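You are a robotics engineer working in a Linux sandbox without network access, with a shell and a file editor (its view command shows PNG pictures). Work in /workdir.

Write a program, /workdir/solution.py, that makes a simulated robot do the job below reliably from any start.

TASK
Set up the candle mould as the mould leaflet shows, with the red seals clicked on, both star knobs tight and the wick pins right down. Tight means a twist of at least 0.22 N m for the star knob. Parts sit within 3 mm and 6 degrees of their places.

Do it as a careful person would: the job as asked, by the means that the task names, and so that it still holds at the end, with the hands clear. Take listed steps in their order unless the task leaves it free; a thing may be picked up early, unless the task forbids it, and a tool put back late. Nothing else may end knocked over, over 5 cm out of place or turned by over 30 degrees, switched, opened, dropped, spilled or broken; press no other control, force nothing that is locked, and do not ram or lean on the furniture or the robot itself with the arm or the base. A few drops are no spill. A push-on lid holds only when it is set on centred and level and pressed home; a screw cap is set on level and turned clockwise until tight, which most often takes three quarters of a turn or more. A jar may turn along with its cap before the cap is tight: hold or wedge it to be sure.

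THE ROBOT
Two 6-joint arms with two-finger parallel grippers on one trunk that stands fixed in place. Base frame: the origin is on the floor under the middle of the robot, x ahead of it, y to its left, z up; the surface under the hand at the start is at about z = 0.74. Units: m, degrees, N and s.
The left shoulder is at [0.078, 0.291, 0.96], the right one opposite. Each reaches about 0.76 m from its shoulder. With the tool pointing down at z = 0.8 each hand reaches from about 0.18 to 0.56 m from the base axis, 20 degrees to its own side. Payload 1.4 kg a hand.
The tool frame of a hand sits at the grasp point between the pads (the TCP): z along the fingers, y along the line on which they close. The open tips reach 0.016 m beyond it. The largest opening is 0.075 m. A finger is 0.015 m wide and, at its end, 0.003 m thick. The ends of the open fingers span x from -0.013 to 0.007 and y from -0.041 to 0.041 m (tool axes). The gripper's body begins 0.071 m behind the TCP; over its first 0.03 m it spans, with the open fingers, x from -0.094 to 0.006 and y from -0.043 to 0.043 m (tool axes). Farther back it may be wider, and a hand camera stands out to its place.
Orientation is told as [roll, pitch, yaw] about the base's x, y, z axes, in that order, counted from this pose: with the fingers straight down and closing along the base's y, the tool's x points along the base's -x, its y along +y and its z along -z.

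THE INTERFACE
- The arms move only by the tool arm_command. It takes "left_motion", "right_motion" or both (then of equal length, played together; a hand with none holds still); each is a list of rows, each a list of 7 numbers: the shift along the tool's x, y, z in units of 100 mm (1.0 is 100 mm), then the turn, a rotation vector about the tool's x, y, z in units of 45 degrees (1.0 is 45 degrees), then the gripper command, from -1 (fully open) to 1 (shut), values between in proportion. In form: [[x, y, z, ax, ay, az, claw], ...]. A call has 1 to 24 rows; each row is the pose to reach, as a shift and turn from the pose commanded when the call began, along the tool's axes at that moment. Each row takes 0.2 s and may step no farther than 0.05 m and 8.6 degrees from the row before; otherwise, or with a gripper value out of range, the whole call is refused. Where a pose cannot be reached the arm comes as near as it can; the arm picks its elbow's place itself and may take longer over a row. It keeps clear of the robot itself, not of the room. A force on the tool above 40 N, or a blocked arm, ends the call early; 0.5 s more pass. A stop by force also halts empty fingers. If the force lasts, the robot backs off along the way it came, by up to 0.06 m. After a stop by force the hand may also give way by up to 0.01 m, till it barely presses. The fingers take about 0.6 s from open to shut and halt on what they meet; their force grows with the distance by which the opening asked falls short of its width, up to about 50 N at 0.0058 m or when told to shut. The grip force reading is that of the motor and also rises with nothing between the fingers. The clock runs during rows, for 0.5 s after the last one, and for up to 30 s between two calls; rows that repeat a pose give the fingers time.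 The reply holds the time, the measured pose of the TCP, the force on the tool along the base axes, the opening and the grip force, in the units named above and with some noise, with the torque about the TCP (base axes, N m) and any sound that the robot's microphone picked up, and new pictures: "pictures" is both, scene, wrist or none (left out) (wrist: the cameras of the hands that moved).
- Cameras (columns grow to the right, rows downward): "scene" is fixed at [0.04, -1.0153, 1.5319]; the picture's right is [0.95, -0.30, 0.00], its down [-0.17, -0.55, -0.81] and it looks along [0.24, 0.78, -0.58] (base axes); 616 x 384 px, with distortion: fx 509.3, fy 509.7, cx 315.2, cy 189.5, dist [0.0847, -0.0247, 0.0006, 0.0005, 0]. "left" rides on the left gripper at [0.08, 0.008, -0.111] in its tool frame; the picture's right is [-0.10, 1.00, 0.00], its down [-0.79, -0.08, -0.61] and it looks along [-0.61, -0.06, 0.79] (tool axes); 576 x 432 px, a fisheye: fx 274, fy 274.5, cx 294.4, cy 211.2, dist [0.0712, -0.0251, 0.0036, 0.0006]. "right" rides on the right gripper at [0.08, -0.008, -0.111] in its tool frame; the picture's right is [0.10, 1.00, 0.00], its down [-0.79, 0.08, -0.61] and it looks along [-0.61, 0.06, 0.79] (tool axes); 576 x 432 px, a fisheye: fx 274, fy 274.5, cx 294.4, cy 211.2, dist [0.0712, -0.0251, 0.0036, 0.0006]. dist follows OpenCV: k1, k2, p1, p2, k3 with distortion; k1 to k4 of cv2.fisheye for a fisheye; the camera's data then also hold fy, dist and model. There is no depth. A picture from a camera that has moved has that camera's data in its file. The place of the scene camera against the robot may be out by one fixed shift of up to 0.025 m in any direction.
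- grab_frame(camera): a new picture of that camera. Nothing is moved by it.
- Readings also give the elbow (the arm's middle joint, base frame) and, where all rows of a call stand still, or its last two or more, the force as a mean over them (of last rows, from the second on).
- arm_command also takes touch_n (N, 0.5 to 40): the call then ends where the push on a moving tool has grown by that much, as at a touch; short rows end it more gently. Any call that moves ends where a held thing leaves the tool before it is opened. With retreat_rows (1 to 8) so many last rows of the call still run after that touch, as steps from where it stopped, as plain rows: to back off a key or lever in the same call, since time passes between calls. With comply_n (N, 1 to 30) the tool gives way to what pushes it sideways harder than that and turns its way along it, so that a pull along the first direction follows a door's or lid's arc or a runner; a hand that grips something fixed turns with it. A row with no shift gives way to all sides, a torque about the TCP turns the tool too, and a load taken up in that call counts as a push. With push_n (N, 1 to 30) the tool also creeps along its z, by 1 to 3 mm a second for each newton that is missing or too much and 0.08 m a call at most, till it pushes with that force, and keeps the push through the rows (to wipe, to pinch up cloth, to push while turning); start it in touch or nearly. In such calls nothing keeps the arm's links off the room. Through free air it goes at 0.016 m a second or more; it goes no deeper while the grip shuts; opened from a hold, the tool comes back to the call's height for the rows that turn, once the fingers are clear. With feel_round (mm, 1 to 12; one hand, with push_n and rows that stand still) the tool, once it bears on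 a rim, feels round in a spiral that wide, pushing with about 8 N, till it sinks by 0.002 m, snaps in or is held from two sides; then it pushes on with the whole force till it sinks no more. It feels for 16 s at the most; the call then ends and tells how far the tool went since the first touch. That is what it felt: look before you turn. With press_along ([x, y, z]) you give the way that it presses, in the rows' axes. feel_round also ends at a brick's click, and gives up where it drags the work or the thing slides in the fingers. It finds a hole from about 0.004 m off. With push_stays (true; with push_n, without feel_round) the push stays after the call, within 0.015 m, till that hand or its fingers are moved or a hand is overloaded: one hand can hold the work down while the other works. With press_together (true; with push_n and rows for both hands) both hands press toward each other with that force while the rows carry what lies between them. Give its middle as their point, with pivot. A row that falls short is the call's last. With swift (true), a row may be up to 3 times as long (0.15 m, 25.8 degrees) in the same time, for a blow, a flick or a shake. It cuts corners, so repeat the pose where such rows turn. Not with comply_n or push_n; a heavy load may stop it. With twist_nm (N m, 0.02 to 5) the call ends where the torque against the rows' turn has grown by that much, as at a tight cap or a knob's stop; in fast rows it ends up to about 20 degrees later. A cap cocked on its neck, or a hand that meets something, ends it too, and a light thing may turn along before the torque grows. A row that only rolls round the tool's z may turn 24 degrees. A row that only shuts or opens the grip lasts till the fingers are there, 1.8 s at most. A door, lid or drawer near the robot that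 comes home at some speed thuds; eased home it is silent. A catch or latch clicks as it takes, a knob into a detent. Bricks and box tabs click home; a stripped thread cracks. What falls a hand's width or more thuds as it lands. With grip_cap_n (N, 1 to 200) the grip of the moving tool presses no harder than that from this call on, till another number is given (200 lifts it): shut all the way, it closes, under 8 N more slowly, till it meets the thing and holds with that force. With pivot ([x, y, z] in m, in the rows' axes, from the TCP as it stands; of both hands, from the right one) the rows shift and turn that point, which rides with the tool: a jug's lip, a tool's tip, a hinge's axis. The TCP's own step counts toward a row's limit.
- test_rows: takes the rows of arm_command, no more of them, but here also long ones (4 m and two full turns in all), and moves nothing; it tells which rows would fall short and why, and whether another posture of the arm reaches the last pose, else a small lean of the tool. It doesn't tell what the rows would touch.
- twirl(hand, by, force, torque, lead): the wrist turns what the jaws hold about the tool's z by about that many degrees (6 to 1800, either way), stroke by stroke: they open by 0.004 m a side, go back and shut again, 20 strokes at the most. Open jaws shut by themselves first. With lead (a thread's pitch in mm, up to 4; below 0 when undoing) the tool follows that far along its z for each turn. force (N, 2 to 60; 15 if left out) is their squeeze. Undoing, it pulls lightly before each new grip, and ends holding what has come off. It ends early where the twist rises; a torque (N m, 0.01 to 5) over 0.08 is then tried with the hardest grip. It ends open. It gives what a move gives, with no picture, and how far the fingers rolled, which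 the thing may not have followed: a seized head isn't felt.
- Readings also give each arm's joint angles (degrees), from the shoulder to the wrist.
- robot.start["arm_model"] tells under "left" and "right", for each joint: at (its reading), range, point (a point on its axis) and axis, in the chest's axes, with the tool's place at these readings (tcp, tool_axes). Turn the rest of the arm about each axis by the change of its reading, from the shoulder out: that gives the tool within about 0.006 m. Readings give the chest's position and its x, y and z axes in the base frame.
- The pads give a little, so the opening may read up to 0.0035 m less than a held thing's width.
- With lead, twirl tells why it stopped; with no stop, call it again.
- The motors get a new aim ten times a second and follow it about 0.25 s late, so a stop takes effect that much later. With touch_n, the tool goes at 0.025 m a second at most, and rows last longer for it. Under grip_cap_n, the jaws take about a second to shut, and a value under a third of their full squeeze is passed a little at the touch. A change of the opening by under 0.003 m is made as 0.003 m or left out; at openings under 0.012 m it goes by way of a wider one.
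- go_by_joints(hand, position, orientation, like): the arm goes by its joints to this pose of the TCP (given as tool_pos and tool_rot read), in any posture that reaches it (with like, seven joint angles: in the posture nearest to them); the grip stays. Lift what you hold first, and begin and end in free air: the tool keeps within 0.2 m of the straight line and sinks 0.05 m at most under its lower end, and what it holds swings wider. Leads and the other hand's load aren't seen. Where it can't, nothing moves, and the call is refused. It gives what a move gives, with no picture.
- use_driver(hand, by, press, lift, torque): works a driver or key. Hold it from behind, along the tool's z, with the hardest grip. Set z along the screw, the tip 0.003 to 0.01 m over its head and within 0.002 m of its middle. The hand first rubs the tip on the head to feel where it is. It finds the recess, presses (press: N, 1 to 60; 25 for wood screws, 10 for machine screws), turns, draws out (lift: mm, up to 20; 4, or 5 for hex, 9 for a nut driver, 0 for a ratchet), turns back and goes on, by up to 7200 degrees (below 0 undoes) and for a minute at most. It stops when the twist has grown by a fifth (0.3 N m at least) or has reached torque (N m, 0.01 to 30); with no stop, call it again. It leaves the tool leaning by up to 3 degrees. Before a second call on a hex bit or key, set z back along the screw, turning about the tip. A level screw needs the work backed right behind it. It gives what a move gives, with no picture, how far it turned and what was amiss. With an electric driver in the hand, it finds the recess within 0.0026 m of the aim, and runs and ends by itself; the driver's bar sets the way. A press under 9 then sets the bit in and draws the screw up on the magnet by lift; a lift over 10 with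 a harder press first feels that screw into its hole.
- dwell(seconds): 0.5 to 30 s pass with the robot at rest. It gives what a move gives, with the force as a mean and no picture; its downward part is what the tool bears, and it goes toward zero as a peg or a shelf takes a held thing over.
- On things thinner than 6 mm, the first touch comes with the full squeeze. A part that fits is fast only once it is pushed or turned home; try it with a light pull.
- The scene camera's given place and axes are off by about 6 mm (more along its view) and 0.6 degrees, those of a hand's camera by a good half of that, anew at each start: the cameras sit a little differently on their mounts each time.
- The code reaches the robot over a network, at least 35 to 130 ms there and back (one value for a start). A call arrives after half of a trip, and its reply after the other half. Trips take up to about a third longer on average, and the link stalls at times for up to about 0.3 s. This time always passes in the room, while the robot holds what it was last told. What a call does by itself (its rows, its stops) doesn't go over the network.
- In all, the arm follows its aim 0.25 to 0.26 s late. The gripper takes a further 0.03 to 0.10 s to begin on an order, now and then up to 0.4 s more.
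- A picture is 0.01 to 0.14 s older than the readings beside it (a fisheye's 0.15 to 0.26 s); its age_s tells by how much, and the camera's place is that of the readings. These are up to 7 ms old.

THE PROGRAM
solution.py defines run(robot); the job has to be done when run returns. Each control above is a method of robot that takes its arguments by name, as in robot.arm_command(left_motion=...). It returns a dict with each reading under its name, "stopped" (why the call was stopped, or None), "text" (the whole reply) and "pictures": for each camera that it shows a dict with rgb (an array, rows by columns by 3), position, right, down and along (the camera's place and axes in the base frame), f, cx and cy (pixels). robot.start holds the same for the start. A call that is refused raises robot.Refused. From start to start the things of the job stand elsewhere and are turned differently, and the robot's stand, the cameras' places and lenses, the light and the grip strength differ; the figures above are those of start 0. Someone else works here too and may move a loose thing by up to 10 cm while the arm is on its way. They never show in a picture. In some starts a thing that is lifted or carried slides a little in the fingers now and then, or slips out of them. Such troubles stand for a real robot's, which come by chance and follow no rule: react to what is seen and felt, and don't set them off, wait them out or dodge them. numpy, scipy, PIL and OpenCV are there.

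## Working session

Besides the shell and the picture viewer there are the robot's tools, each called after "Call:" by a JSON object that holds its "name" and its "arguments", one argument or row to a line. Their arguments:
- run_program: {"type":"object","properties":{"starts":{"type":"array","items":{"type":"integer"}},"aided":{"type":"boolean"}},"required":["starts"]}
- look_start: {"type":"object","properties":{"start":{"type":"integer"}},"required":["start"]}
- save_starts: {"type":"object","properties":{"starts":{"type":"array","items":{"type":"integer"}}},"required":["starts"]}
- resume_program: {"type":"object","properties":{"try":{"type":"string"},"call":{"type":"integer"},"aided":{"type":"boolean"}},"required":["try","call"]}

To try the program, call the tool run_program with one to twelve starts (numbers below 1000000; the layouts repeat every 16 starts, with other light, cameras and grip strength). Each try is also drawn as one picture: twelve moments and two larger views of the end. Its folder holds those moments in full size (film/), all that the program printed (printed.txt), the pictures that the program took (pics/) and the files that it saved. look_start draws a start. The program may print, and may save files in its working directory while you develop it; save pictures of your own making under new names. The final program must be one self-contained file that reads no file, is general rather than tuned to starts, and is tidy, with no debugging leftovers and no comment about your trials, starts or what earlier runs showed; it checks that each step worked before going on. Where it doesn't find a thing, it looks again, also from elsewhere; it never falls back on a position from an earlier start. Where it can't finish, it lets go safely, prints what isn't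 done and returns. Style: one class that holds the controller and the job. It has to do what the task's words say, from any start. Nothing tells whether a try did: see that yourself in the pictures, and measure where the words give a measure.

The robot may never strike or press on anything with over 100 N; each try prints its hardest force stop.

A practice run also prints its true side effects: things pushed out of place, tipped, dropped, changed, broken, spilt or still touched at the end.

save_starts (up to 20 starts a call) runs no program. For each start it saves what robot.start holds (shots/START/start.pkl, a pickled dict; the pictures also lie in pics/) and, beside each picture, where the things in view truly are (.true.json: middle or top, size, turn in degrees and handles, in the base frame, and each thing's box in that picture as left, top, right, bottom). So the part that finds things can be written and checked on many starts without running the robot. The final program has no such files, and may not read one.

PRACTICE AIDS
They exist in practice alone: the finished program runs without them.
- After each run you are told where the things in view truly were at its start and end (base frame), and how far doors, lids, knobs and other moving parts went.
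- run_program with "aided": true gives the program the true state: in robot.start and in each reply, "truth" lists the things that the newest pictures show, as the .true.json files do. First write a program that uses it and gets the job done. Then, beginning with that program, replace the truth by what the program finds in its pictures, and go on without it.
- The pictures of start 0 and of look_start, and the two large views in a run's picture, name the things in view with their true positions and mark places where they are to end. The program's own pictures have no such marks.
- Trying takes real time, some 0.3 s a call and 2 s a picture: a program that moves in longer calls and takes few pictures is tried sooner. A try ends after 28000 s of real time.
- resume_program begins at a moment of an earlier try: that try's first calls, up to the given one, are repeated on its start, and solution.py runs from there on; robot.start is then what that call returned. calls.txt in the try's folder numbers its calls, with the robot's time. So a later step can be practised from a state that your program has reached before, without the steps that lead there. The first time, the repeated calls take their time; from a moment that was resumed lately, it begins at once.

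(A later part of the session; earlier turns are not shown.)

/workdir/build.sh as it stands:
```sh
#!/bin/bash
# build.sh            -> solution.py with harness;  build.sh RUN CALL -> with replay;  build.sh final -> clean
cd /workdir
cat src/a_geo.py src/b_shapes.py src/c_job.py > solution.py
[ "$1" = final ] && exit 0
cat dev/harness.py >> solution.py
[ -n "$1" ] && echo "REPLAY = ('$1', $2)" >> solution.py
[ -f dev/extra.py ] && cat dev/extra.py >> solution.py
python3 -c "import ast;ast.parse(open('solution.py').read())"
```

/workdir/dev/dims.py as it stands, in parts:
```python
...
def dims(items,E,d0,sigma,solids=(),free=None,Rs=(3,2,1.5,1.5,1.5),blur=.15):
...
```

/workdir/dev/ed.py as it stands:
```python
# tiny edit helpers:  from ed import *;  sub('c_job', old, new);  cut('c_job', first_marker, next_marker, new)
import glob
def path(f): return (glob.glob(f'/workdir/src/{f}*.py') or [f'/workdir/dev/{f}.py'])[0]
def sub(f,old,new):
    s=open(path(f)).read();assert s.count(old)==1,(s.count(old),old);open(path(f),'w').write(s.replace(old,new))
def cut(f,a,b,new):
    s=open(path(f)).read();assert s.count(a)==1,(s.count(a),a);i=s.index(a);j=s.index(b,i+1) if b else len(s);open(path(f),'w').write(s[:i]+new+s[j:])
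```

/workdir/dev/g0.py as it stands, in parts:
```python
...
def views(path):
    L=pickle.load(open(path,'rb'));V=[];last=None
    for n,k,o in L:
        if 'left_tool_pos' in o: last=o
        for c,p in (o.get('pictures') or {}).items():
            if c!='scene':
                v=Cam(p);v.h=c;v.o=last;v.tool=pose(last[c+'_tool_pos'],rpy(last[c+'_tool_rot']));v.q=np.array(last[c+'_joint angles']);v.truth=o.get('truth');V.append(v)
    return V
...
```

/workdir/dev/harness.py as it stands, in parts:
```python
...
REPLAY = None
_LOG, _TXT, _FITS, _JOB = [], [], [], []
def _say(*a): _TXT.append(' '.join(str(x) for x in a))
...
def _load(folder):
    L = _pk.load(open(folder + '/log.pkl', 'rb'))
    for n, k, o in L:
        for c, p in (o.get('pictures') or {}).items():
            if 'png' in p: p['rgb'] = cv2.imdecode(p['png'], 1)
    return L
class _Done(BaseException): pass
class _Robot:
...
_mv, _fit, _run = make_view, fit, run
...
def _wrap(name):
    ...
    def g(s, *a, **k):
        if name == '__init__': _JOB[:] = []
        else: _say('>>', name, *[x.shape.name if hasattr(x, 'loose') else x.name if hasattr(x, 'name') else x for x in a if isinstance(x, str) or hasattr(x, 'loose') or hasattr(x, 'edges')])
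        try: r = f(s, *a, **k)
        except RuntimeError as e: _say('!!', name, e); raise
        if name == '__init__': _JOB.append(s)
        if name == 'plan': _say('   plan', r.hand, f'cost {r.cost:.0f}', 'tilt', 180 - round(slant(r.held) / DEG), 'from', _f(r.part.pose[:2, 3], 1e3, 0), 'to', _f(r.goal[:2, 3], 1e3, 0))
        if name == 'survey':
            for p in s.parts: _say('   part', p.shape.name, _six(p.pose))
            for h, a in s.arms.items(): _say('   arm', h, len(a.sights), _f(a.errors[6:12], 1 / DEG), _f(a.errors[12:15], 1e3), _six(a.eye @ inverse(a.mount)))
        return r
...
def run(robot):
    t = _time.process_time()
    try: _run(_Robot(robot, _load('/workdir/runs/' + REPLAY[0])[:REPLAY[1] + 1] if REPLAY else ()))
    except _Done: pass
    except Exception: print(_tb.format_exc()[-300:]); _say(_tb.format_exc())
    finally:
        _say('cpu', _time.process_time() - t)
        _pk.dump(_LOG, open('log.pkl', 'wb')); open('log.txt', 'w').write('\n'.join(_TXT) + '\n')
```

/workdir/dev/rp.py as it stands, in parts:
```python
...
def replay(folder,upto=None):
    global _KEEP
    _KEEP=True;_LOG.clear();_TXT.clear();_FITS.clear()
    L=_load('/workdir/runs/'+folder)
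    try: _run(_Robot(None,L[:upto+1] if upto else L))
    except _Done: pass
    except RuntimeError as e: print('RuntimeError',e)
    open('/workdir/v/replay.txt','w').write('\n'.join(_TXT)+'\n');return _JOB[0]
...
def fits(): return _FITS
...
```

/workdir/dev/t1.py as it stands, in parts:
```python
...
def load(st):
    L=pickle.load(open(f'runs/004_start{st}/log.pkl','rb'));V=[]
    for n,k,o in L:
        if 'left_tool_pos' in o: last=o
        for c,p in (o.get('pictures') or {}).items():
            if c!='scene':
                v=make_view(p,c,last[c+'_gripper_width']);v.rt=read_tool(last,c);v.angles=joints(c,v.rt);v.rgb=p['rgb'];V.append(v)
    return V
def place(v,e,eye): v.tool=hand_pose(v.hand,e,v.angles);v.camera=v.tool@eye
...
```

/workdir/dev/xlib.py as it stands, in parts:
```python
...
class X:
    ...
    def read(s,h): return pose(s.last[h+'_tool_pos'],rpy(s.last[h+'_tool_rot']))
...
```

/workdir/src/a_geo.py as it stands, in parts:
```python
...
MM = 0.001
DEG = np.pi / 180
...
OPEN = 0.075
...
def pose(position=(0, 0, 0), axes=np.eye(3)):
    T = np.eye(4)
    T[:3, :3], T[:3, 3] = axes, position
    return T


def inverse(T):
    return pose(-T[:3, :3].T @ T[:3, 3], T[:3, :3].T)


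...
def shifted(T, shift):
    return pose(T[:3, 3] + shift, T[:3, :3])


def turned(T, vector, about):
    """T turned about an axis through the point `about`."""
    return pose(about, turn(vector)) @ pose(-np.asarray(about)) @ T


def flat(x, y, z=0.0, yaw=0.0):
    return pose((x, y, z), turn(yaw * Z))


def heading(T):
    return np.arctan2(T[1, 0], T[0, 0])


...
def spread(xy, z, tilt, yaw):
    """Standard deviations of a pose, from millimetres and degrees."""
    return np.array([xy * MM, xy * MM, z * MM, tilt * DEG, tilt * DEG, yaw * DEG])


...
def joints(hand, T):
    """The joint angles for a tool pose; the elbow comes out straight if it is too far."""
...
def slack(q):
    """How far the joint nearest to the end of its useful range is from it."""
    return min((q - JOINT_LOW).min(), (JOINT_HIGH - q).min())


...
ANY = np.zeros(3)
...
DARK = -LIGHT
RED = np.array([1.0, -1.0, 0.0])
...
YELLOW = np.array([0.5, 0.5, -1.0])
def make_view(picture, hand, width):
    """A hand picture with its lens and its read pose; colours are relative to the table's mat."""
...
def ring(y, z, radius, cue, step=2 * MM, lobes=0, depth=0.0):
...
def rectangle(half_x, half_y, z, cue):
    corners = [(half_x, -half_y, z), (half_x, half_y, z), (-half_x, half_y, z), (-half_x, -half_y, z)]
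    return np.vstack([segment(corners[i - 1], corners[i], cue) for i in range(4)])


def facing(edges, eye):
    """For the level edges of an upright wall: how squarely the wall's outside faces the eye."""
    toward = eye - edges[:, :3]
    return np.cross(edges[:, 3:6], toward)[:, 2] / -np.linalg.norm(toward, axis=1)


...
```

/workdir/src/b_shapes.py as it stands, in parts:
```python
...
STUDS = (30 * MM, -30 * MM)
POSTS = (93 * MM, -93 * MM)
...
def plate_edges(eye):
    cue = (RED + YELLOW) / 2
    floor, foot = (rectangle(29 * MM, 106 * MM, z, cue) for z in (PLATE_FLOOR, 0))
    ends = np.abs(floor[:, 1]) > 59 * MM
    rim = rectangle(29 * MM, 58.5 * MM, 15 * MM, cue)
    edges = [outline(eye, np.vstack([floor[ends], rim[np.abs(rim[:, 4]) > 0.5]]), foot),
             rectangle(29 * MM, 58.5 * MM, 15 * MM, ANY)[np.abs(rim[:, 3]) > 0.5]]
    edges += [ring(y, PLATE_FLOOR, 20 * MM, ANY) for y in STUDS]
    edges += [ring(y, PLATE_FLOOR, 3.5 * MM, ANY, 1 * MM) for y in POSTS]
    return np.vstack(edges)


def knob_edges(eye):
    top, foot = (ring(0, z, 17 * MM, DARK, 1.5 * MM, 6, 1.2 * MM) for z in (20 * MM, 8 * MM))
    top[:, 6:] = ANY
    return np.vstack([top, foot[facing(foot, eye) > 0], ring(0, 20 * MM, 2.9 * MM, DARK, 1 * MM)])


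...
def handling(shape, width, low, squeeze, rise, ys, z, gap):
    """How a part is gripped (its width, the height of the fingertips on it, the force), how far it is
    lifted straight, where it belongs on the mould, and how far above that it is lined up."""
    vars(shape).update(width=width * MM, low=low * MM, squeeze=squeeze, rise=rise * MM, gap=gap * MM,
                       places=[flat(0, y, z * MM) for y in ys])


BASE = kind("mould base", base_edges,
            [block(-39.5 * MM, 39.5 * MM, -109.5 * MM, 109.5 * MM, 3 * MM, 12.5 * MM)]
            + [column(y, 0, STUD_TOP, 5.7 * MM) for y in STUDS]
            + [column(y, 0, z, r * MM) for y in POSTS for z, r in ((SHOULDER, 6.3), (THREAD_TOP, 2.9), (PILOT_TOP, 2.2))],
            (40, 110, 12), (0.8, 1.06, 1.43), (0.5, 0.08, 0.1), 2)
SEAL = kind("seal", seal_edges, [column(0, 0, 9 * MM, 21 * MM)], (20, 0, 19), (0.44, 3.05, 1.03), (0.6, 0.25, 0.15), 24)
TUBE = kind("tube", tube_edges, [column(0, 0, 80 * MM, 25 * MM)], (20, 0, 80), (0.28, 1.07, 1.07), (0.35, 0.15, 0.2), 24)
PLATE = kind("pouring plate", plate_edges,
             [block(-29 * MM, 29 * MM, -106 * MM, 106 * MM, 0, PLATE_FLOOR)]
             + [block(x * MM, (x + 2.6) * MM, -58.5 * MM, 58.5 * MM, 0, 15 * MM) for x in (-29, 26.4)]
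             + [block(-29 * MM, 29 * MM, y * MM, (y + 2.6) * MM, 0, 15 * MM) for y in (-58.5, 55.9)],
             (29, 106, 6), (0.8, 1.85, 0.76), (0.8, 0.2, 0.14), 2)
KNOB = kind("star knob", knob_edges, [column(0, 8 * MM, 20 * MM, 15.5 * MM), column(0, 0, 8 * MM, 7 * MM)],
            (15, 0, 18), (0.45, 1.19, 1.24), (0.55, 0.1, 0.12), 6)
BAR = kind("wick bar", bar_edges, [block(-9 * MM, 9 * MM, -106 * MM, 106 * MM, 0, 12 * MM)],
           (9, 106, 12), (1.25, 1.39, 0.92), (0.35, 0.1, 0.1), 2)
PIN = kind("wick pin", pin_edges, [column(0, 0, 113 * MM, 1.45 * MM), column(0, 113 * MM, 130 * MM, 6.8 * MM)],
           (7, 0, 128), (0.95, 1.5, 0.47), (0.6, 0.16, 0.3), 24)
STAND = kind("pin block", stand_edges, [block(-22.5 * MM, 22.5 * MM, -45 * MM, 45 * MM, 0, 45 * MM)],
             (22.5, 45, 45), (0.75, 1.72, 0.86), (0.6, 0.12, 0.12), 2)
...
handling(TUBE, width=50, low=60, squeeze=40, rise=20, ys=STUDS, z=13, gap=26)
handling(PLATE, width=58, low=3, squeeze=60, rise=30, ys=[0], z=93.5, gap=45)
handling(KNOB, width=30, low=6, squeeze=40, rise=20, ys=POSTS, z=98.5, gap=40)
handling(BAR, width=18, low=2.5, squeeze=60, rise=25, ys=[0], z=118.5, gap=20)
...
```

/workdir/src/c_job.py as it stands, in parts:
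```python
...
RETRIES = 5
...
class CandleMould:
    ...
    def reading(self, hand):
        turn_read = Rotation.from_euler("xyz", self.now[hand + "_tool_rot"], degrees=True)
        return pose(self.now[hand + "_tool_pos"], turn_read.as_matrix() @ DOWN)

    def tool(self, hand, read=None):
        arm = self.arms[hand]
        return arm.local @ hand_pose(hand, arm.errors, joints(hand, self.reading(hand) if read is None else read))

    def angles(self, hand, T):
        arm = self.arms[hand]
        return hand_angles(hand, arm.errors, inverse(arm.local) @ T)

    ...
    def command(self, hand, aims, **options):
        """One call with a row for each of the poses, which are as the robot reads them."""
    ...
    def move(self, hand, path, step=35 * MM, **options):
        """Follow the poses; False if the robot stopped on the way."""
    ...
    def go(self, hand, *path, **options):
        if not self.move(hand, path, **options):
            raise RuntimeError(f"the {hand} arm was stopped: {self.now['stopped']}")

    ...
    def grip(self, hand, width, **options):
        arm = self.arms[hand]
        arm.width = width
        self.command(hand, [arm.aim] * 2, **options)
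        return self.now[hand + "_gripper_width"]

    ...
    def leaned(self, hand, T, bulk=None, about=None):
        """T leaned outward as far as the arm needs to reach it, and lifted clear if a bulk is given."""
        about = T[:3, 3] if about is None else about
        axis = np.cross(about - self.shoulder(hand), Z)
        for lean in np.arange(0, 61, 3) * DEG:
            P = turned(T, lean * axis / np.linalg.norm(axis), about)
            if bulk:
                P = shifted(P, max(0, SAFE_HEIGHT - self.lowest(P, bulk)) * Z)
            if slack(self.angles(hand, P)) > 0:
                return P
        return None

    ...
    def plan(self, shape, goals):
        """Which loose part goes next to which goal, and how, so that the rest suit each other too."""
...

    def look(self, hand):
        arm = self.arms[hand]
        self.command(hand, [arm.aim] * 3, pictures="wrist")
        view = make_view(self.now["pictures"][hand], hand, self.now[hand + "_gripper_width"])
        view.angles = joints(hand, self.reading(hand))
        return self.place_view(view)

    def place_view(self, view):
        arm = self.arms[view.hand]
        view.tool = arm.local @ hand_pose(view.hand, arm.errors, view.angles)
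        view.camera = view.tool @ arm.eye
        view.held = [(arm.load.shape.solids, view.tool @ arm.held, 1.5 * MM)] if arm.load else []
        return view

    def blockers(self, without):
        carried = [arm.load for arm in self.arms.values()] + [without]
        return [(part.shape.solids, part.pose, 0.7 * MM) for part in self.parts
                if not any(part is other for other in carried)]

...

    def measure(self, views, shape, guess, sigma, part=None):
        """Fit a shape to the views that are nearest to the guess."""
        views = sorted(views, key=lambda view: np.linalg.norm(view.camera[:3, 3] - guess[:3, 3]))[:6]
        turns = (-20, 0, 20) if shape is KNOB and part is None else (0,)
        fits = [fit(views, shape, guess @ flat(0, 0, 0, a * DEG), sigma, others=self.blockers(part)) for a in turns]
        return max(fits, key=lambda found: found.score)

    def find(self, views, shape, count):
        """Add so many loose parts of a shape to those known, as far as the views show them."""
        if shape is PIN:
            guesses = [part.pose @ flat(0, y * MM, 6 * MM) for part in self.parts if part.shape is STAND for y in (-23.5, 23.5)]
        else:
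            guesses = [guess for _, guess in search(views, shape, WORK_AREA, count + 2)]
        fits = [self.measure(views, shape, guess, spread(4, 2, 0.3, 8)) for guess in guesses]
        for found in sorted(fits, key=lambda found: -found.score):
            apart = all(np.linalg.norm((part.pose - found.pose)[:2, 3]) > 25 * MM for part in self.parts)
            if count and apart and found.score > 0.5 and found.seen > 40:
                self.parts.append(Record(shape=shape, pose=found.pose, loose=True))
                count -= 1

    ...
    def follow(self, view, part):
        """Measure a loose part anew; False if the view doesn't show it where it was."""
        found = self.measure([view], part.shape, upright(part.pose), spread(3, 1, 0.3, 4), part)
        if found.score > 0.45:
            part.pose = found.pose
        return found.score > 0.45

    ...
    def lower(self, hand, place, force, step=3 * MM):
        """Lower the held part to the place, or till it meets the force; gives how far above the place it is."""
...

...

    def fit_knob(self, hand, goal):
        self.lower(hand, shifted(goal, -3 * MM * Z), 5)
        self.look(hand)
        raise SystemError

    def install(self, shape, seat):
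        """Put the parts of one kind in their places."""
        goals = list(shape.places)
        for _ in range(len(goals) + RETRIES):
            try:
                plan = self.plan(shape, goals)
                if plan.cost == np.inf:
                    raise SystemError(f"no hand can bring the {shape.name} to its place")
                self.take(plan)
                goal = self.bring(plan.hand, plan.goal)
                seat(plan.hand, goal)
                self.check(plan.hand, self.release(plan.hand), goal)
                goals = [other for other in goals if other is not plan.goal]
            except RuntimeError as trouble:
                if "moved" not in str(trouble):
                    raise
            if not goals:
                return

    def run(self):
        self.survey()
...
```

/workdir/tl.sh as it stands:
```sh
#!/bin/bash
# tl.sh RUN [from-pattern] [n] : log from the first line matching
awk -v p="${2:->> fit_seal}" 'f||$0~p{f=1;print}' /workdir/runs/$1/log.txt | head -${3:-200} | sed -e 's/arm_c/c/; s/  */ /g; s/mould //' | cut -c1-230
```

View /workdir/v/a.png

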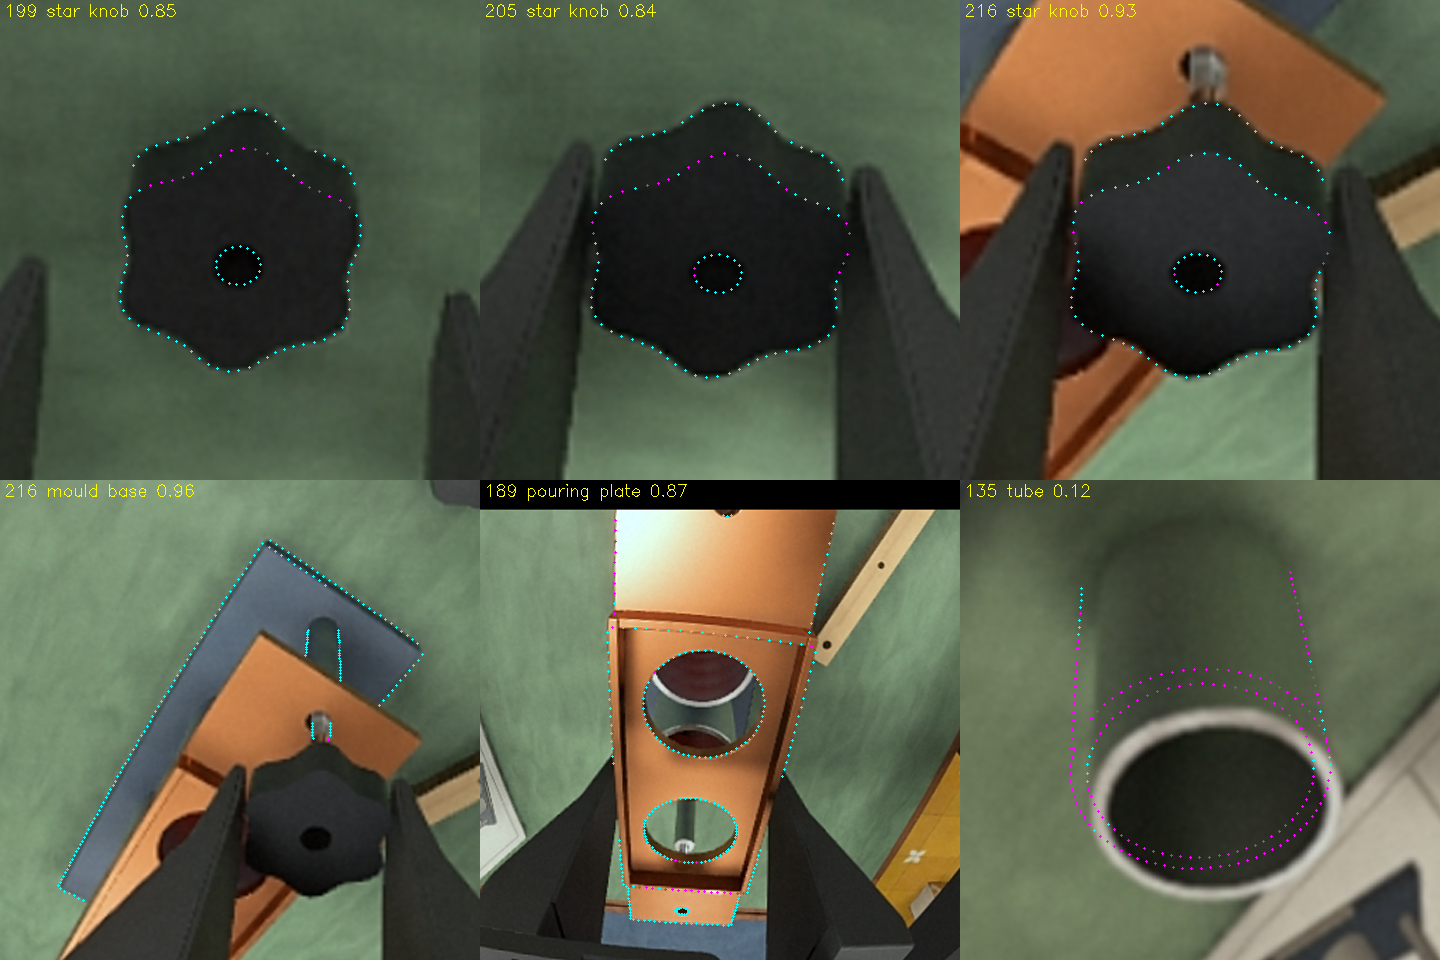

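```bash
cd /workdir && grep "   arm \|   part" runs/010_start0/log.txt; python3 - <<'E'
import sys;sys.path.insert(0,'dev')
from rp import *
import rp
L=rp._load('runs/010_start0')
for i in (133,134,135,136,137,139,141,142): 
    o=L[i][2];print(i,o['clock'],o['left_joint angles'],o['left_wrist_force'],o['left_ft_torque'],[l for l in o['text'].split('\n') if not l.startswith(('left_','right_','chest','clock'))])
E
```

```text
   part mould base [0.0 0.0 0.0][0.0 0.0 0.0]
   part pin block [80.8 -194.3 -0.3][-0.1 -0.4 27.5]
   part tube [103.9 62.7 0.6][0.1 -0.0 -80.0]
   part tube [106.3 -31.1 -0.2][0.0 -0.3 -93.0]
   part seal [39.6 182.9 -0.5][-0.0 -0.0 -89.9]
   part seal [-58.7 150.7 -1.5][-0.0 -0.0 -90.0]
   part pouring plate [-164.6 140.8 1.4][0.2 -0.1 10.7]
   part star knob [-28.0 -300.8 -0.4][-0.0 0.2 -54.6]
   part star knob [-3.9 -179.9 -0.4][-0.1 0.1 -90.6]
   part wick bar [-115.5 -105.6 -0.3][0.1 -0.0 -20.5]
   arm left 8 [0.0 -0.4 -0.2 3.1 1.2 0.5] [-0.3 0.2 -1.3] [3.2 -0.7 0.5][-0.1 0.1 0.2]
   arm right 9 [-0.1 -0.2 -0.7 3.5 0.4 1.6] [0.4 0.2 -0.8] [-0.5 2.3 4.6][-0.1 0.1 0.1]
133 275.5 [25.1, 55.7, 0.0, 33.1, 65.5, 81.4, -15.1] [3.4, -1.9, 1.2] [0.01, -0.01, 0.01] ["left joints allow a turn about the tool's z of: [100.0, -130.0]"]
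134 277.0 [32.3, 63.1, 0.0, 25.9, 66.0, 80.8, -16.2] [1.8, -2.5, 0.3] [0.03, 0.04, 0.0] ["left joints allow a turn about the tool's z of: [100.0, -140.0]"]
135 278.2 [32.3, 62.7, 0.0, 25.7, 65.7, 80.8, -16.2] [1.2, -0.9, -1.0] [0.01, -0.01, 0.03] ["left joints allow a turn about the tool's z of: [100.0, -140.0]"]
136 279.8 [32.5, 49.5, 0.0, 42.4, 69.5, 87.6, -1.6] [3.5, -2.9, 0.8] [0.02, 0.02, -0.05] ["left joints allow a turn about the tool's z of: [120.0, -120.0]"]
137 281.0 [32.5, 49.5, 0.0, 42.6, 69.5, 87.6, -1.6] [3.7, -2.5, 0.3] [-0.01, -0.01, -0.02] ["left joints allow a turn about the tool's z of: [120.0, -120.0]"]
139 284.8 [35.9, 46.4, 0.0, 48.2, 67.7, 89.1, -52.2] [2.9, -1.4, 0.1] [-0.03, 0.01, 0.02] ["left joints allow a turn about the tool's z of: [60.0, -170.0]"]
141 288.8 [32.2, 55.0, 0.0, 40.3, 55.0, 79.9, -19.9] [0.3, -0.2, 0.4] [0.0, 0.01, -0.06] ["left joints allow a turn about the tool's z of: [100.0, -140.0]"]
142 289.9 [32.2, 55.0, 0.0, 40.2, 54.9, 79.9, -20.0] [-1.1, 0.5, -0.1] [0.02, -0.02, -0.03] ["left joints allow a turn about the tool's z of: [100.0, -140.0]"]
```

```bash
cd /workdir && python3 - <<'E'
import sys;sys.path.insert(0,'dev')
from dims import *
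replay('010_start0',218)
F=fits()
def items(nm,ns=None,z=None):
    o=[]
    for f in F:
        if nm in f.shape.name and f.r.score>.55:
            for v in f.views:
                if ns is None and v.n<45 or ns and v.n in ns and len(f.views)==1:
                    T=f.r.pose.copy()
                    if z is not None: T=flat(T[0,3],T[1,3],z,heading(T))
                    o.append((v,T,f.others))
    return o
def E(eye,d):
    top,foot=(ring(0,z,17*MM,DARK,1.5*MM,6,1.2*MM) for z in (0,0))
    a=np.arctan2(top[:,1],top[:,0]);r=d.R+d.dep*(np.cos(6*a)-1)+d.h2*(np.cos(12*a)-1)
    top[:,0],top[:,1]=r*np.cos(a),r*np.sin(a);foot[:,:2]=top[:,:2];top[:,2]=d.top;foot[:,2]=d.foot
    near=facing(ring(0,8*MM,17*MM,DARK,1.5*MM,6,1.2*MM),eye)>0;top[near,6:]=ANY
    h=ring(0,0,2.9*MM,DARK,1*MM);h[:,:2]*=d.rh/2.9e-3;h[:,2]=d.top
    return np.vstack([top,foot[near],h])
d0=dict(R=17,dep=1.2,h2=0,top=20,foot=8,rh=2.9)
close=items('knob',(197,199),0)
far=items('knob',None,0)[:12]
for it in (close,close+far,close*4+far):
    dims(it,E,d0,spread(2,.05,.05,3),KNOB.solids[1:],Rs=(5,4,3,2,1.5,1.5,1.5),blur=.3)
held=[(f.views[0],shifted(f.r.pose,(3.2*MM*Z)+f.r.pose[:3,:3]@X*-2*MM),f.others) for f in F if 'knob' in f.shape.name and f.views[0].n in (205,208,210,212,214,216)]
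dims(held,E,d0,spread(2,.05,.05,3),KNOB.solids[1:],Rs=(5,4,3,2,1.5,1.5,1.5),blur=.3)
print('plate')
def EP(eye,d):
    cue=(RED+YELLOW)/2
    def rect(hx,hy,z,cue,hx0,hy0):
        e=rectangle(hx0*MM,hy0*MM,0,cue);e[:,0]*=hx/(hx0*MM);e[:,1]*=hy/(hy0*MM);e[:,2]=z;return e
    def rg(y,z,r,r0,step=2*MM):
        e=ring(0,0,r0*MM,ANY,step);e[:,:2]*=r/(r0*MM);e[:,1]+=y;e[:,2]=z;return e
    floor,foot=(rect(d.hx,d.hy,z,cue,29,106) for z in (d.fl,0));ends=np.abs(rectangle(29*MM,106*MM,0,cue)[:,1])>59*MM
    rim=rect(d.hx,d.ry,d.rz,cue,29,58.5);f=facing(rectangle(29*MM,106*MM,0,cue),eye)
    cross=rect(d.hx,d.ry,d.rz,ANY,29,58.5)[np.abs(rim[:,3])>.5];side=rim[(np.abs(rim[:,4])>.5)&(facing(rectangle(29*MM,58.5*MM,0,cue),eye)<.03)]
    return np.vstack([floor[ends&(f<.03)],foot[f>.03],side,cross]+[rg(y,d.fl,d.rb,20) for y in STUDS]+[rg(s*d.py,d.fl,d.rp,3.5,MM) for s in(1,-1)])
d0=dict(hx=29,hy=106,fl=5,ry=58.5,rz=15,rb=20,py=93,rp=3.5)
dims(items('plate',(173,175),0)*3+items('plate',None,0),EP,d0,spread(2,.05,.05,1),PLATE.solids[:1])
dims(items('plate',(181,183,185,187,189,194)),EP,d0,spread(1,.5,.3,1),PLATE.solids[:1],free=['hx','hy','fl','ry','rz','rb','rp'])
E
```

```text
2 res 0.113 R=16.73(0.16) dep=1.28(0.06) h2=0.01(0.06) top=19.71(0.89) foot=7.70(0.98) rh=3.22(0.14) mean dz -0.0 blur 0.06
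14 res 0.136 R=16.73(0.09) dep=1.23(0.04) h2=0.02(0.04) top=19.33(0.72) foot=7.55(0.78) rh=2.94(0.09) mean dz -0.0 blur 0.01
20 res 0.13 R=16.79(0.07) dep=1.26(0.03) h2=0.02(0.03) top=18.91(0.59) foot=6.97(0.65) rh=3.11(0.06) mean dz -0.0 blur 0.04
6 res 0.113 R=16.74(0.12) dep=1.32(0.03) h2=0.01(0.03) top=19.81(0.72) foot=7.65(0.80) rh=3.26(0.06) mean dz -0.0 blur 0.11
plate
12 res 0.15 hx=29.05(0.05) hy=106.03(0.11) fl=4.77(0.13) ry=58.38(0.06) rz=13.52(0.14) rb=19.93(0.02) py=92.90(0.10) rp=3.42(0.06) mean dz 0.0 blur -0.03
6 res 0.155 hx=29.00(0.05) hy=106.15(0.17) fl=5.37(0.22) ry=58.38(0.05) rz=14.21(0.23) rb=19.98(0.02) rp=3.65(0.06) mean dz -0.01 blur 0.07
```

```bash
cd /workdir && python3 - <<'E'
import sys;sys.path.insert(0,'dev')
from ed import *
sub('harness','''class _Done(''','''_STATES = {}
def _shapes(): return {s.name: s for s in (BASE, SEAL, TUBE, PLATE, KNOB, BAR, PIN, STAND)}
class _P(_pk.Pickler):
    def persistent_id(s, o): return o.name if isinstance(o, Record) and hasattr(o, 'edges') else None
class _U(_pk.Unpickler):
    def persistent_load(s, n): return _shapes()[n]
import io as _io
def _snap(j):
    b = _io.BytesIO(); _P(b).dump({k: v for k, v in vars(j).items() if k not in ('robot', 'now')}); _STATES[len(_LOG) - 1] = b.getvalue(); _say('   SNAP', len(_LOG) - 1)
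def _restore(j, folder, n): vars(j).update(_U(_io.BytesIO(_pk.load(open(f'/workdir/runs/{folder}/states.pkl', 'rb'))[n])).load())
class _Done(''')
sub('harness','''        try: r = f(s, *a, **k)
''','''        if name in ('plan', 'fit_knob', 'fit_pin', 'fit_bar'): _snap(s)
        if name == 'survey' and REPLAY:
            _restore(s, *REPLAY); return globals().get('RESUMED', lambda s: 0)(s)
        try: r = f(s, *a, **k)
''')
sub('harness','''_run(_Robot(robot, _load('/workdir/runs/' + REPLAY[0])[:REPLAY[1] + 1] if REPLAY else ()))''','''
        if REPLAY:
            _LOG.extend([('old', {}, {})] * REPLAY[1]); _say('RESUME', REPLAY)
        _run(_Robot(robot))''')
sub('harness',"try: \n","try:\n")
sub('harness',"open('log.txt', 'w')","_pk.dump(_STATES, open('states.pkl', 'wb')); open('log.txt', 'w')")
E
python3 - <<'E'
import sys;sys.path.insert(0,'/workdir/dev')
import rp,pickle
from rp import *
j=replay('010_start0',194)
st=[p for p in j.parts if p.shape is STAND][0]
for y in(-23.5,23.5): j.parts.append(Record(shape=PIN,pose=st.pose@flat(0,y*MM,6*MM),loose=True))
for p in j.parts: print(p.shape.name,p.loose,p.pose[:3,3]*1e3)
j.arms['right'].width=OPEN
rp._snap(j);print(list(rp._STATES))
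pickle.dump(rp._STATES,open('/workdir/runs/010_start0/states.pkl','wb'))
E
```

```text
mould base False [0. 0. 0.]
pin block True [  80.79 -194.32   -0.27]
tube False [  0.55 -29.61  13.55]
seal False [ 0.26 30.26 13.93]
seal False [ -0.29 -30.36  12.94]
pouring plate False [ 0.62 -0.14 94.42]
star knob True [ -28.01 -300.84   -0.39]
star knob True [  -3.89 -179.93   -0.43]
wick bar True [-115.49 -105.63   -0.29]
tube False [ 0.51 28.7  13.29]
wick pin True [  91.61 -215.17    5.8 ]
wick pin True [  69.89 -173.49    5.66]
[41, 71, 103, 129, 139, 167, 194]
```

```bash
cd /workdir && python3 - <<'E'
import sys;sys.path.insert(0,'dev')
from ed import *
sub('harness','''        if name == 'survey' and REPLAY:''','''        if name == '__init__' and REPLAY:
            s.robot, s.now = a[0], a[0].start; return _JOB.append(s)
        if name == 'survey' and REPLAY:''')
sub('b_shapes','''ring(0, z, 17 * MM, DARK, 1.5 * MM, 6, 1.2 * MM) for z in (20 * MM, 8 * MM))
    top[:, 6:] = ANY''','''ring(0, z, 16.75 * MM, DARK, 1.5 * MM, 6, 1.28 * MM) for z in (19.8 * MM, 7.8 * MM))
    top[facing(top, eye) > 0, 6:] = ANY''')
sub('b_shapes','ring(0, 20 * MM, 2.9 * MM, DARK, 1 * MM)','ring(0, 19.8 * MM, 3.2 * MM, DARK, 1 * MM)')
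sub('b_shapes','handling(KNOB, width=30, low=6, squeeze=40, rise=20, ys=POSTS, z=98.5, gap=40)','handling(KNOB, width=34, low=6, squeeze=40, rise=20, ys=POSTS, z=99, gap=38)')
sub('b_shapes','z=93.5, gap=45','z=94, gap=44')
sub('b_shapes','''rim = rectangle(29 * MM, 58.5 * MM, 15 * MM, cue)''','''rim = rectangle(29 * MM, 58.4 * MM, 14 * MM, cue)''')
sub('b_shapes','''rectangle(29 * MM, 58.5 * MM, 15 * MM, ANY)[''','''rectangle(29 * MM, 58.4 * MM, 14 * MM, ANY)[''')
s=open(path('b_shapes')).read().replace("58.5 * MM, 0, 15 * MM)","58.4 * MM, 0, 14 * MM)").replace("(y + 2.6) * MM, 0, 15 * MM) for y in (-58.5, 55.9)","(y + 2.6) * MM, 0, 14 * MM) for y in (-58.4, 55.8)");open(path('b_shapes'),'w').write(s)
sub('c_job','''[:2, 3]) > 25 * MM for part in self.parts)''','''[:2, 3]) > 18 * MM for part in self.parts)''')
cut('c_job','    def look(','    def place_view(','''    def look(self, hand):
        """A picture from the hand's camera, once the hand is at rest."""
        arm = self.arms[hand]
        self.command(hand, [arm.aim])
        for _ in range(3):
            before = self.reading(hand)
            self.command(hand, [arm.aim], pictures="wrist")
            if np.linalg.norm((self.reading(hand) - before)[:3, 3]) < 0.7 * MM:
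                break
        view = make_view(self.now["pictures"][hand], hand, self.now[hand + "_gripper_width"])
        view.angles = joints(hand, self.reading(hand))
        return self.place_view(view)

''')
sub('c_job','''flat(0, 0, 0, a * DEG), sigma, others=self.blockers(part)) for a in turns]''','''flat(0, 0, 0, a * DEG), sigma, None, reaches, self.blockers(part)) for a in turns]''')
sub('c_job','''def measure(self, views, shape, guess, sigma, part=None):''','''def measure(self, views, shape, guess, sigma, part=None, reaches=(5, 3, 2, 1.5)):''')
sub('c_job','''spread(3, 1, 0.3, 4), part)''','''spread(3, 1, 0.3, 4), part, (10, 7, 5, 3, 2, 1.5))''')
sub('c_job','''            if slack(self.angles(hand, P)) > 0:''','''            if slack(self.angles(hand, P)) > min(lean, 3 * DEG):''')
cut('c_job','    def fit_knob(','    def install(','''    def fit_knob(self, hand, goal):
        arm = self.arms[hand]
        self.lower(hand, goal, 5)
        self.look(hand)
        start = goal @ inverse(arm.held)
        for stroke in range(8):
            T = shifted(start, (self.tool(hand) - start)[2, 3] * Z)
            arc = [turned(T, -a * DEG * Z, goal[:3, 3]) for a in np.arange(7.5, 121, 7.5)]
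            self.move(hand, arc, twist_nm=0.3, push_n=3)
            self.look(hand)
            self.grip(hand, 46 * MM)
            self.go(hand, *[shifted(P, (self.tool(hand) - T)[2, 3] * Z) for P in arc[-2::-1] + [T]])
            self.grip(hand, 0)
        raise SystemError

''')
sub('c_job','''        goals = list(shape.places)
        for _ in range(len(goals) + RETRIES):
            try:''','''        for _ in range(len(shape.places) + RETRIES):
            goals = self.vacant(shape)
            if not goals:
                return
            try:''')
sub('c_job','''                goals = [other for other in goals if other is not plan.goal]
''','')
sub('c_job','''                    raise
            if not goals:
                return
''','''                    raise
''')
sub('c_job','''    def install(''','''    def vacant(self, shape):
        seated = [part.pose for part in self.parts if part.shape is shape and not part.loose]
        return [place for place in shape.places if all(abs(T[1, 3] - place[1, 3]) > 20 * MM for T in seated)]

    def install(''')
E
./build.sh 010_start0 194
```

```text
(no output)
```

Call:
{"name": "resume_program", "arguments": {
  "try": "010_start0",
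  "call": 194,
  "aided": true
}}

```text
start 0: the program ran to its end; ended at 471 s after 82 calls; force stops 0; side effects: cm knob is still touched; picture: runs/011_start0/film.png
truly, at the start (base frame, m): mould tube middle [0.54, -0.013, 0.78], turned -60.0 degrees; wick pin middle [0.506, -0.248, 0.811], turned -63.0 degrees; mould tube middle [0.541, -0.106, 0.78], turned -84.0 degrees; wick pin middle [0.525, -0.29, 0.811], turned -63.0 degrees; pouring plate middle [0.27, 0.066, 0.747], turned -79.0 degrees; wick bar middle [0.319, -0.181, 0.746], turned -111.0 degrees; mould seal middle [0.475, 0.108, 0.75], turned 161.0 degrees; star knob middle [0.431, -0.255, 0.75], turned -90.0 degrees; mould seal middle [0.377, 0.076, 0.75], turned 3.0 degrees; star knob middle [0.407, -0.376, 0.75], turned -54.0 degrees; mould base middle [0.435, -0.075, 0.806], turned -90.0 degrees; pin block middle [0.515, -0.269, 0.762], turned -63.0 degrees; mould leaflet middle [0.711, -0.075, 0.873], turned -84.0 degrees; brass link middle [0.513, 0.463, 0.76], turned -90.0 degrees
truly, at the end (base frame, m): mould tube middle [0.435, -0.045, 0.794], turned -67.0 degrees; wick pin middle [0.506, -0.248, 0.811], turned -63.0 degrees; mould tube middle [0.436, -0.105, 0.794], turned 23.0 degrees; wick pin middle [0.525, -0.29, 0.811], turned -63.0 degrees; pouring plate middle [0.436, -0.075, 0.842], turned -90.0 degrees; wick bar middle [0.319, -0.181, 0.746], turned -111.0 degrees; mould seal middle [0.435, -0.045, 0.764], turned 24.0 degrees; star knob middle [0.431, -0.255, 0.75], turned -90.0 degrees; mould seal middle [0.435, -0.105, 0.764], turned 63.0 degrees; star knob middle [0.435, -0.168, 0.856], turned -104.0 degrees; mould base middle [0.435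, -0.075, 0.806], turned -90.0 degrees; pin block middle [0.515, -0.269, 0.762], turned -63.0 degrees; mould leaflet middle [0.711, -0.075, 0.873], turned -84.0 degrees; scrap tray middle [0.42, -0.51, 0.752], turned -90.0 degrees; brass link middle [0.513, 0.463, 0.76], turned -90.0 degrees; brass link middle [0.513, 0.507, 0.76], turned -90.0 degrees
 **k)
             ~^^^^^^^^^^^^
  File "solution.py", line 1109, in install
    seat(plan.hand, goal)
    ~~~~^^^^^^^^^^^^^^^^^
  File "solution.py", line 1207, in g
    try: r = f(s, *a, **k)
             ~^^^^^^^^^^^^
  File "solution.py", line 1091, in fit_knob
    raise SystemError
SystemError
```

```bash
cd /workdir && ./tl.sh 011_start0 ">> bring" 170 | grep -v "c1 \[" | cut -c1-200 | awk 'NR<100'; tail -3 runs/011_start0/calls.txt
```

```text
>> bring right
#210 404s r c16 [-1.4 -91.3 160.3] [0 -0 -0] load[0.6 -91.3 138.7][-0.0 -0.1 -0.2] F [1 1 -0] [-0.01 0.05 -0.03] w33.0 39N 
 true star knob [0 -91 149] 0.0 0 foot 139
>> line_up right
 true star knob [0 -91 148] 0.0 0 foot 138
#212 405s r c1P [-1.8 -91.5 159.7] [0 -0 -0] load[0.2 -91.6 138.0][-0.1 -0.1 -0.2] F [1 0 0] [0.03 0.02 -0.01] w33.0 39N 
 true star knob [0 -91 148] 0.0 0 foot 138
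 fit star knob v[212] s0.92/109 b-0.1 [0.5 -91.6 137.5][-0.1 -0.2 -0.3] d [0.3 0.0 -0.5] [0.1 -0.1 -0.1]
 fit base v[212] s0.78/140 b0.1 [0.1 -0.2 -0.3][-0.1 -0.1 -0.0] d [0.1 -0.2 -0.3] [-0.1 -0.1 -0.0]
 true star knob [0 -92 149] 0.0 0 foot 139
 true star knob [0 -92 149] 0.0 0 foot 139
#215 408s r c1P [-1.5 -92.3 160.2] [0 -0 -0] load[0.8 -92.4 138.1][-0.1 -0.2 -0.1] F [-1 -0 -0] [0.04 -0.01 -0.02] w33.0 39N 
 true star knob [0 -92 149] 0.0 0 foot 139
 fit star knob v[215] s0.94/109 b-0.0 [0.8 -92.4 138.1][-0.1 -0.2 -0.2] d [0.0 0.0 -0.0] [0.0 0.0 -0.1]
 fit base v[215] s0.83/142 b0.3 [-0.2 -0.5 -0.3][0.1 -0.1 0.0] d [-0.2 -0.5 -0.3] [0.1 -0.1 0.0]
 true star knob [-3 -93 145] 1.0 0 foot 135
 true star knob [-3 -93 145] 1.0 0 foot 135
#218 411s r c1P [-3.4 -93.6 157.6] [0 0 -0] load[-1.3 -93.7 135.4][-0.4 0.2 -0.1] F [2 0 1] [-0.01 0.03 0.01] w33.0 39N 
 true star knob [-3 -93 145] 1.0 0 foot 135
 fit star knob v[218] s0.95/109 b-0.0 [-1.2 -93.7 135.4][-0.4 0.1 -0.0] d [0.1 0.0 -0.1] [0.0 -0.1 0.0]
 fit base v[218] s0.81/149 b0.1 [0.8 -0.7 0.1][-0.0 -0.1 -0.1] d [0.8 -0.7 0.1] [-0.0 -0.1 -0.1]
 true star knob [1 -94 148] 0.0 0 foot 138
 true star knob [1 -94 148] 0.0 0 foot 138
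#221 414s r c1P [-1.1 -94.4 159.1] [0 -0 -0] load[1.2 -94.4 136.8][0.1 -0.2 -0.2] F [-2 -0 -1] [-0.01 0.03 -0.04] w33.0 39N 
 true star knob [1 -95 148] 0.0 0 foot 138
 fit star knob v[221] s0.96/109 b-0.0 [1.3 -94.4 136.9][0.0 -0.3 -0.2] d [0.0 -0.0 0.0] [-0.0 -0.1 -0.0]
 fit base v[221] s0.91/157 b0.2 [-0.1 -0.5 -0.3][0.2 0.0 -0.1] d [-0.1 -0.5 -0.3] [0.2 0.0 -0.1]
 true star knob [-1 -95 146] 0.0 0 foot 136
 true star knob [-1 -95 146] 0.0 0 foot 136
#224 417s r c1P [-2.9 -94.8 158.2] [0 0 -0] load[-0.6 -94.9 136.0][-0.2 -0.0 -0.0] F [1 1 -0] [-0.01 -0.01 -0.01] w33.0 39N 
 true star knob [-1 -95 146] 0.0 0 foot 136
 fit star knob v[224] s0.95/109 b-0.0 [-0.6 -94.9 136.1][-0.3 0.1 0.0] d [-0.0 -0.0 0.0] [-0.0 0.1 0.0]
 fit base v[224] s0.86/150 b0.0 [0.0 -0.3 -0.2][-0.0 -0.1 -0.1] d [0.0 -0.3 -0.2] [-0.0 -0.1 -0.1]
 true star knob [-1 -95 147] 0.0 0 foot 137
>> fit_knob right
 SNAP 225
#226 422s r c13 {'touch_n': 5} [-1.7 -92.4 127.5] [1 0 0] load[0.5 -92.3 105.3][0.2 0.1 0.3] F [-4 -1 -2] [0.01 -0.10 -0.01] w33.0 40N stopped in row 13 (right hand): the force on the tool changed by 
 true star knob [0 -93 116] 1.0 0 foot 106
 true star knob [0 -93 116] 1.0 0 foot 106
#228 423s r c1P [-1.7 -92.4 127.5] [1 0 0] load[0.5 -92.3 105.3][0.2 0.1 0.3] F [-3 -1 -2] [0.03 -0.05 0.03] w33.0 39N 
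 true star knob [0 -93 116] 1.0 0 foot 106
#229 427s r c16 {'twist_nm': 0.3, 'push_n': 3} [1.3 -91.4 126.7] [-104 0 -0] load[0.7 -93.5 104.5][0.2 0.5 -104.3] F [1 1 5] [-0.13 -0.14 0.02] w33.0 39N right hand out of reach, approached as far as 
 true star knob [0 -93 116] -104.0 0 foot 106
 true star knob [0 -93 116] -104.0 0 foot 106
#231 428s r c1P [1.3 -91.4 126.7] [-104 0 -0] load[0.7 -93.5 104.5][0.2 0.5 -104.4] F [1 -1 4] [-0.06 0.02 0.07] w33.0 39N 
 true star knob [0 -93 116] -104.0 0 foot 106
#232 429s r c2 [0.3 -92.1 125.3] [-104 0 -0] load[-0.3 -94.1 103.1][0.2 0.5 -104.4] F [0 0 0] [0.00 -0.01 -0.02] w45.8 0N 
 true star knob [0 -93 116] -104.0 0 foot 106
#233 430s r c17 [0.3 -92.1 125.3] [-104 0 -0] load[-0.3 -94.1 103.1][0.2 0.5 -104.4] F [0 0 -0] [-0.02 0.00 0.02] w45.8 0N right hand out of reach, approached as far as the arm can: row 1 (row 1: join
 true star knob [0 -93 116] -104.0 0 foot 106
#234 432s r c2 [1.0 -91.7 125.4] [-105 0 -0] load[0.5 -93.7 103.2][0.3 0.3 -105.0] F [3 0 3] [-0.05 0.24 0.09] w33.0 39N 
 true star knob [0 -93 116] -104.0 0 foot 106
#235 432s r c16 {'twist_nm': 0.3, 'push_n': 3} [1.2 -92.1 125.6] [-105 0 -0] load[0.6 -94.2 103.4][0.3 0.3 -105.1] F [1 1 1] [-0.05 0.15 0.07] w33.0 39N right hand out of reach, approached as far as t
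 true star knob [0 -93 116] -104.0 0 foot 106
 true star knob [0 -93 116] -104.0 0 foot 106
#237 434s r c1P [1.2 -92.1 125.6] [-105 0 -0] load[0.6 -94.2 103.4][0.3 0.3 -105.1] F [2 1 -0] [-0.06 0.10 0.03] w33.0 40N 
 true star knob [0 -93 116] -104.0 0 foot 106
#238 435s r c2 [0.9 -93.1 124.7] [-105 0 -0] load[0.3 -95.1 102.5][0.2 0.4 -105.2] F [2 0 1] [-0.01 -0.01 -0.06] w46.1 0N 
 true star knob [0 -93 116] -104.0 0 foot 106
#239 436s r c16 [0.9 -93.1 124.7] [-105 0 -0] load[0.3 -95.1 102.5][0.2 0.4 -105.2] F [1 0 -1] [-0.02 0.01 0.00] w46.1 0N right hand out of reach, approached as far as the arm can: row 1 (row 1: joint
 true star knob [0 -93 116] -104.0 0 foot 106
#240 437s r c2 [1.4 -92.9 124.7] [-105 0 -0] load[0.8 -95.0 102.5][0.3 0.3 -105.2] F [1 1 -0] [0.03 0.09 0.00] w33.0 38N 
 true star knob [0 -93 116] -104.0 0 foot 106
#241 438s r c16 {'twist_nm': 0.3, 'push_n': 3} [1.4 -93.4 124.8] [-105 0 -0] load[0.8 -95.4 102.6][0.3 0.3 -105.3] F [1 1 1] [0.01 0.12 0.01] w33.0 39N right hand out of reach, approached as far as th
 true star knob [0 -93 116] -104.0 0 foot 106
 true star knob [0 -93 116] -104.0 0 foot 106
#243 440s r c1P [1.4 -93.4 124.8] [-105 0 -0] load[0.8 -95.4 102.6][0.3 0.3 -105.3] F [2 1 0] [-0.06 0.08 0.00] w33.0 38N 
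 true star knob [0 -93 116] -104.0 0 foot 106
#244 441s r c2 [0.9 -93.4 124.6] [-105 0 -0] load[0.2 -95.5 102.4][0.0 0.5 -105.3] F [1 0 0] [-0.02 0.03 -0.01] w46.1 0N 
 true star knob [0 -93 116] -104.0 0 foot 106
#245 441s r c16 [1.0 -93.3 124.6] [-105 0 -0] load[0.3 -95.4 102.4][0.0 0.5 -105.3] F [2 -0 0] [0.02 0.01 0.00] w46.1 0N right hand out of reach, approached as far as the arm can: row 1 (row 1: joint 
 true star knob [0 -93 116] -104.0 0 foot 106
#246 443s r c2 [1.3 -93.5 124.6] [-105 0 -0] load[0.6 -95.6 102.4][0.0 0.5 -105.4] F [-1 0 -1] [0.04 0.05 -0.04] w33.0 38N 
 true star knob [0 -93 116] -104.0 0 foot 106
#247 444s r c16 {'twist_nm': 0.3, 'push_n': 3} [1.5 -94.2 124.4] [-105 0 -0] load[0.8 -96.2 102.2][0.0 0.5 -105.4] F [1 1 1] [-0.06 0.04 0.00] w33.0 38N right hand out of reach, approached as far as t
 true star knob [0 -93 116] -104.0 0 foot 106
 true star knob [0 -93 116] -104.0 0 foot 106
#249 445s r c1P [1.5 -94.2 124.4] [-105 0 -0] load[0.8 -96.2 102.2][0.0 0.5 -105.4] F [1 1 -0] [-0.04 0.06 0.00] w33.0 38N 
 true star knob [0 -93 116] -104.0 0 foot 106
#250 446s r c2 [1.5 -94.0 124.6] [-105 0 -0] load[0.8 -96.0 102.4][0.0 0.5 -105.4] F [0 1 -1] [0.02 0.01 0.02] w46.1 0N 
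 true star knob [0 -93 116] -104.0 0 foot 106
#251 447s r c16 [1.5 -94.0 124.6] [-105 0 -0] load[0.8 -96.0 102.4][0.0 0.5 -105.4] F [-0 0 -1] [0.02 0.00 0.01] w46.1 0N right hand out of reach, approached as far as the arm can: row 1 (row 1: joint
 true star knob [0 -93 116] -104.0 0 foot 106
#252 448s r c2 [1.5 -94.1 124.4] [-105 0 -0] load[0.8 -96.1 102.2][0.1 0.6 -105.5] F [0 1 0] [-0.06 -0.01 -0.01] w33.0 38N 
 true star knob [0 -93 116] -104.0 0 foot 106
#253 449s r c16 {'twist_nm': 0.3, 'push_n': 3} [1.7 -94.5 124.4] [-105 0 -0] load[1.0 -96.5 102.2][0.1 0.6 -105.5] F [-1 1 1] [-0.12 -0.02 -0.02] w33.0 38N right hand out of reach, approached as far a
 true star knob [0 -93 116] -104.0 0 foot 106
 true star knob [0 -93 116] -104.0 0 foot 106
#255 451s r c1P [1.7 -94.5 124.4] [-105 0 -0] load[1.0 -96.5 102.2][0.1 0.6 -105.5] F [-1 2 -0] [-0.13 -0.06 -0.03] w33.0 38N 
 true star knob [0 -93 116] -104.0 0 foot 106
#256 452s r c2 [1.0 -95.0 124.6] [-105 0 -0] load[0.3 -97.0 102.4][0.0 0.7 -105.6] F [1 1 -0] [0.01 0.03 0.02] w46.1 0N 
 true star knob [0 -93 116] -104.0 0 foot 106
#257 453s r c16 [1.0 -95.0 124.6] [-105 0 -0] load[0.3 -97.0 102.4][0.0 0.7 -105.6] F [1 0 0] [-0.03 0.02 0.00] w46.1 0N right hand out of reach, approached as far as the arm can: row 1 (row 1: joint 
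 true star knob [0 -93 116] -104.0 0 foot 106
#258 454s r c2 [1.2 -94.6 125.2] [-105 0 -1] load[0.4 -96.6 103.0][-0.1 0.9 -105.5] F [-3 0 0] [0.01 -0.19 -0.07] w33.0 38N 
 true star knob [0 -93 116] -104.0 0 foot 106
#259 455s r c16 {'twist_nm': 0.3, 'push_n': 3} [1.3 -95.0 125.2] [-105 1 -1] load[0.5 -97.0 103.1][-0.0 0.9 -105.6] F [0 2 0] [-0.09 -0.19 0.00] w33.0 38N right hand out of reach, approached as far as
 true star knob [0 -93 116] -104.0 0 foot 106
 true star knob [0 -93 116] -104.0 0 foot 106
274 468.7 s arm_command
275 469.5 s arm_command
276 470.9 s arm_command
```

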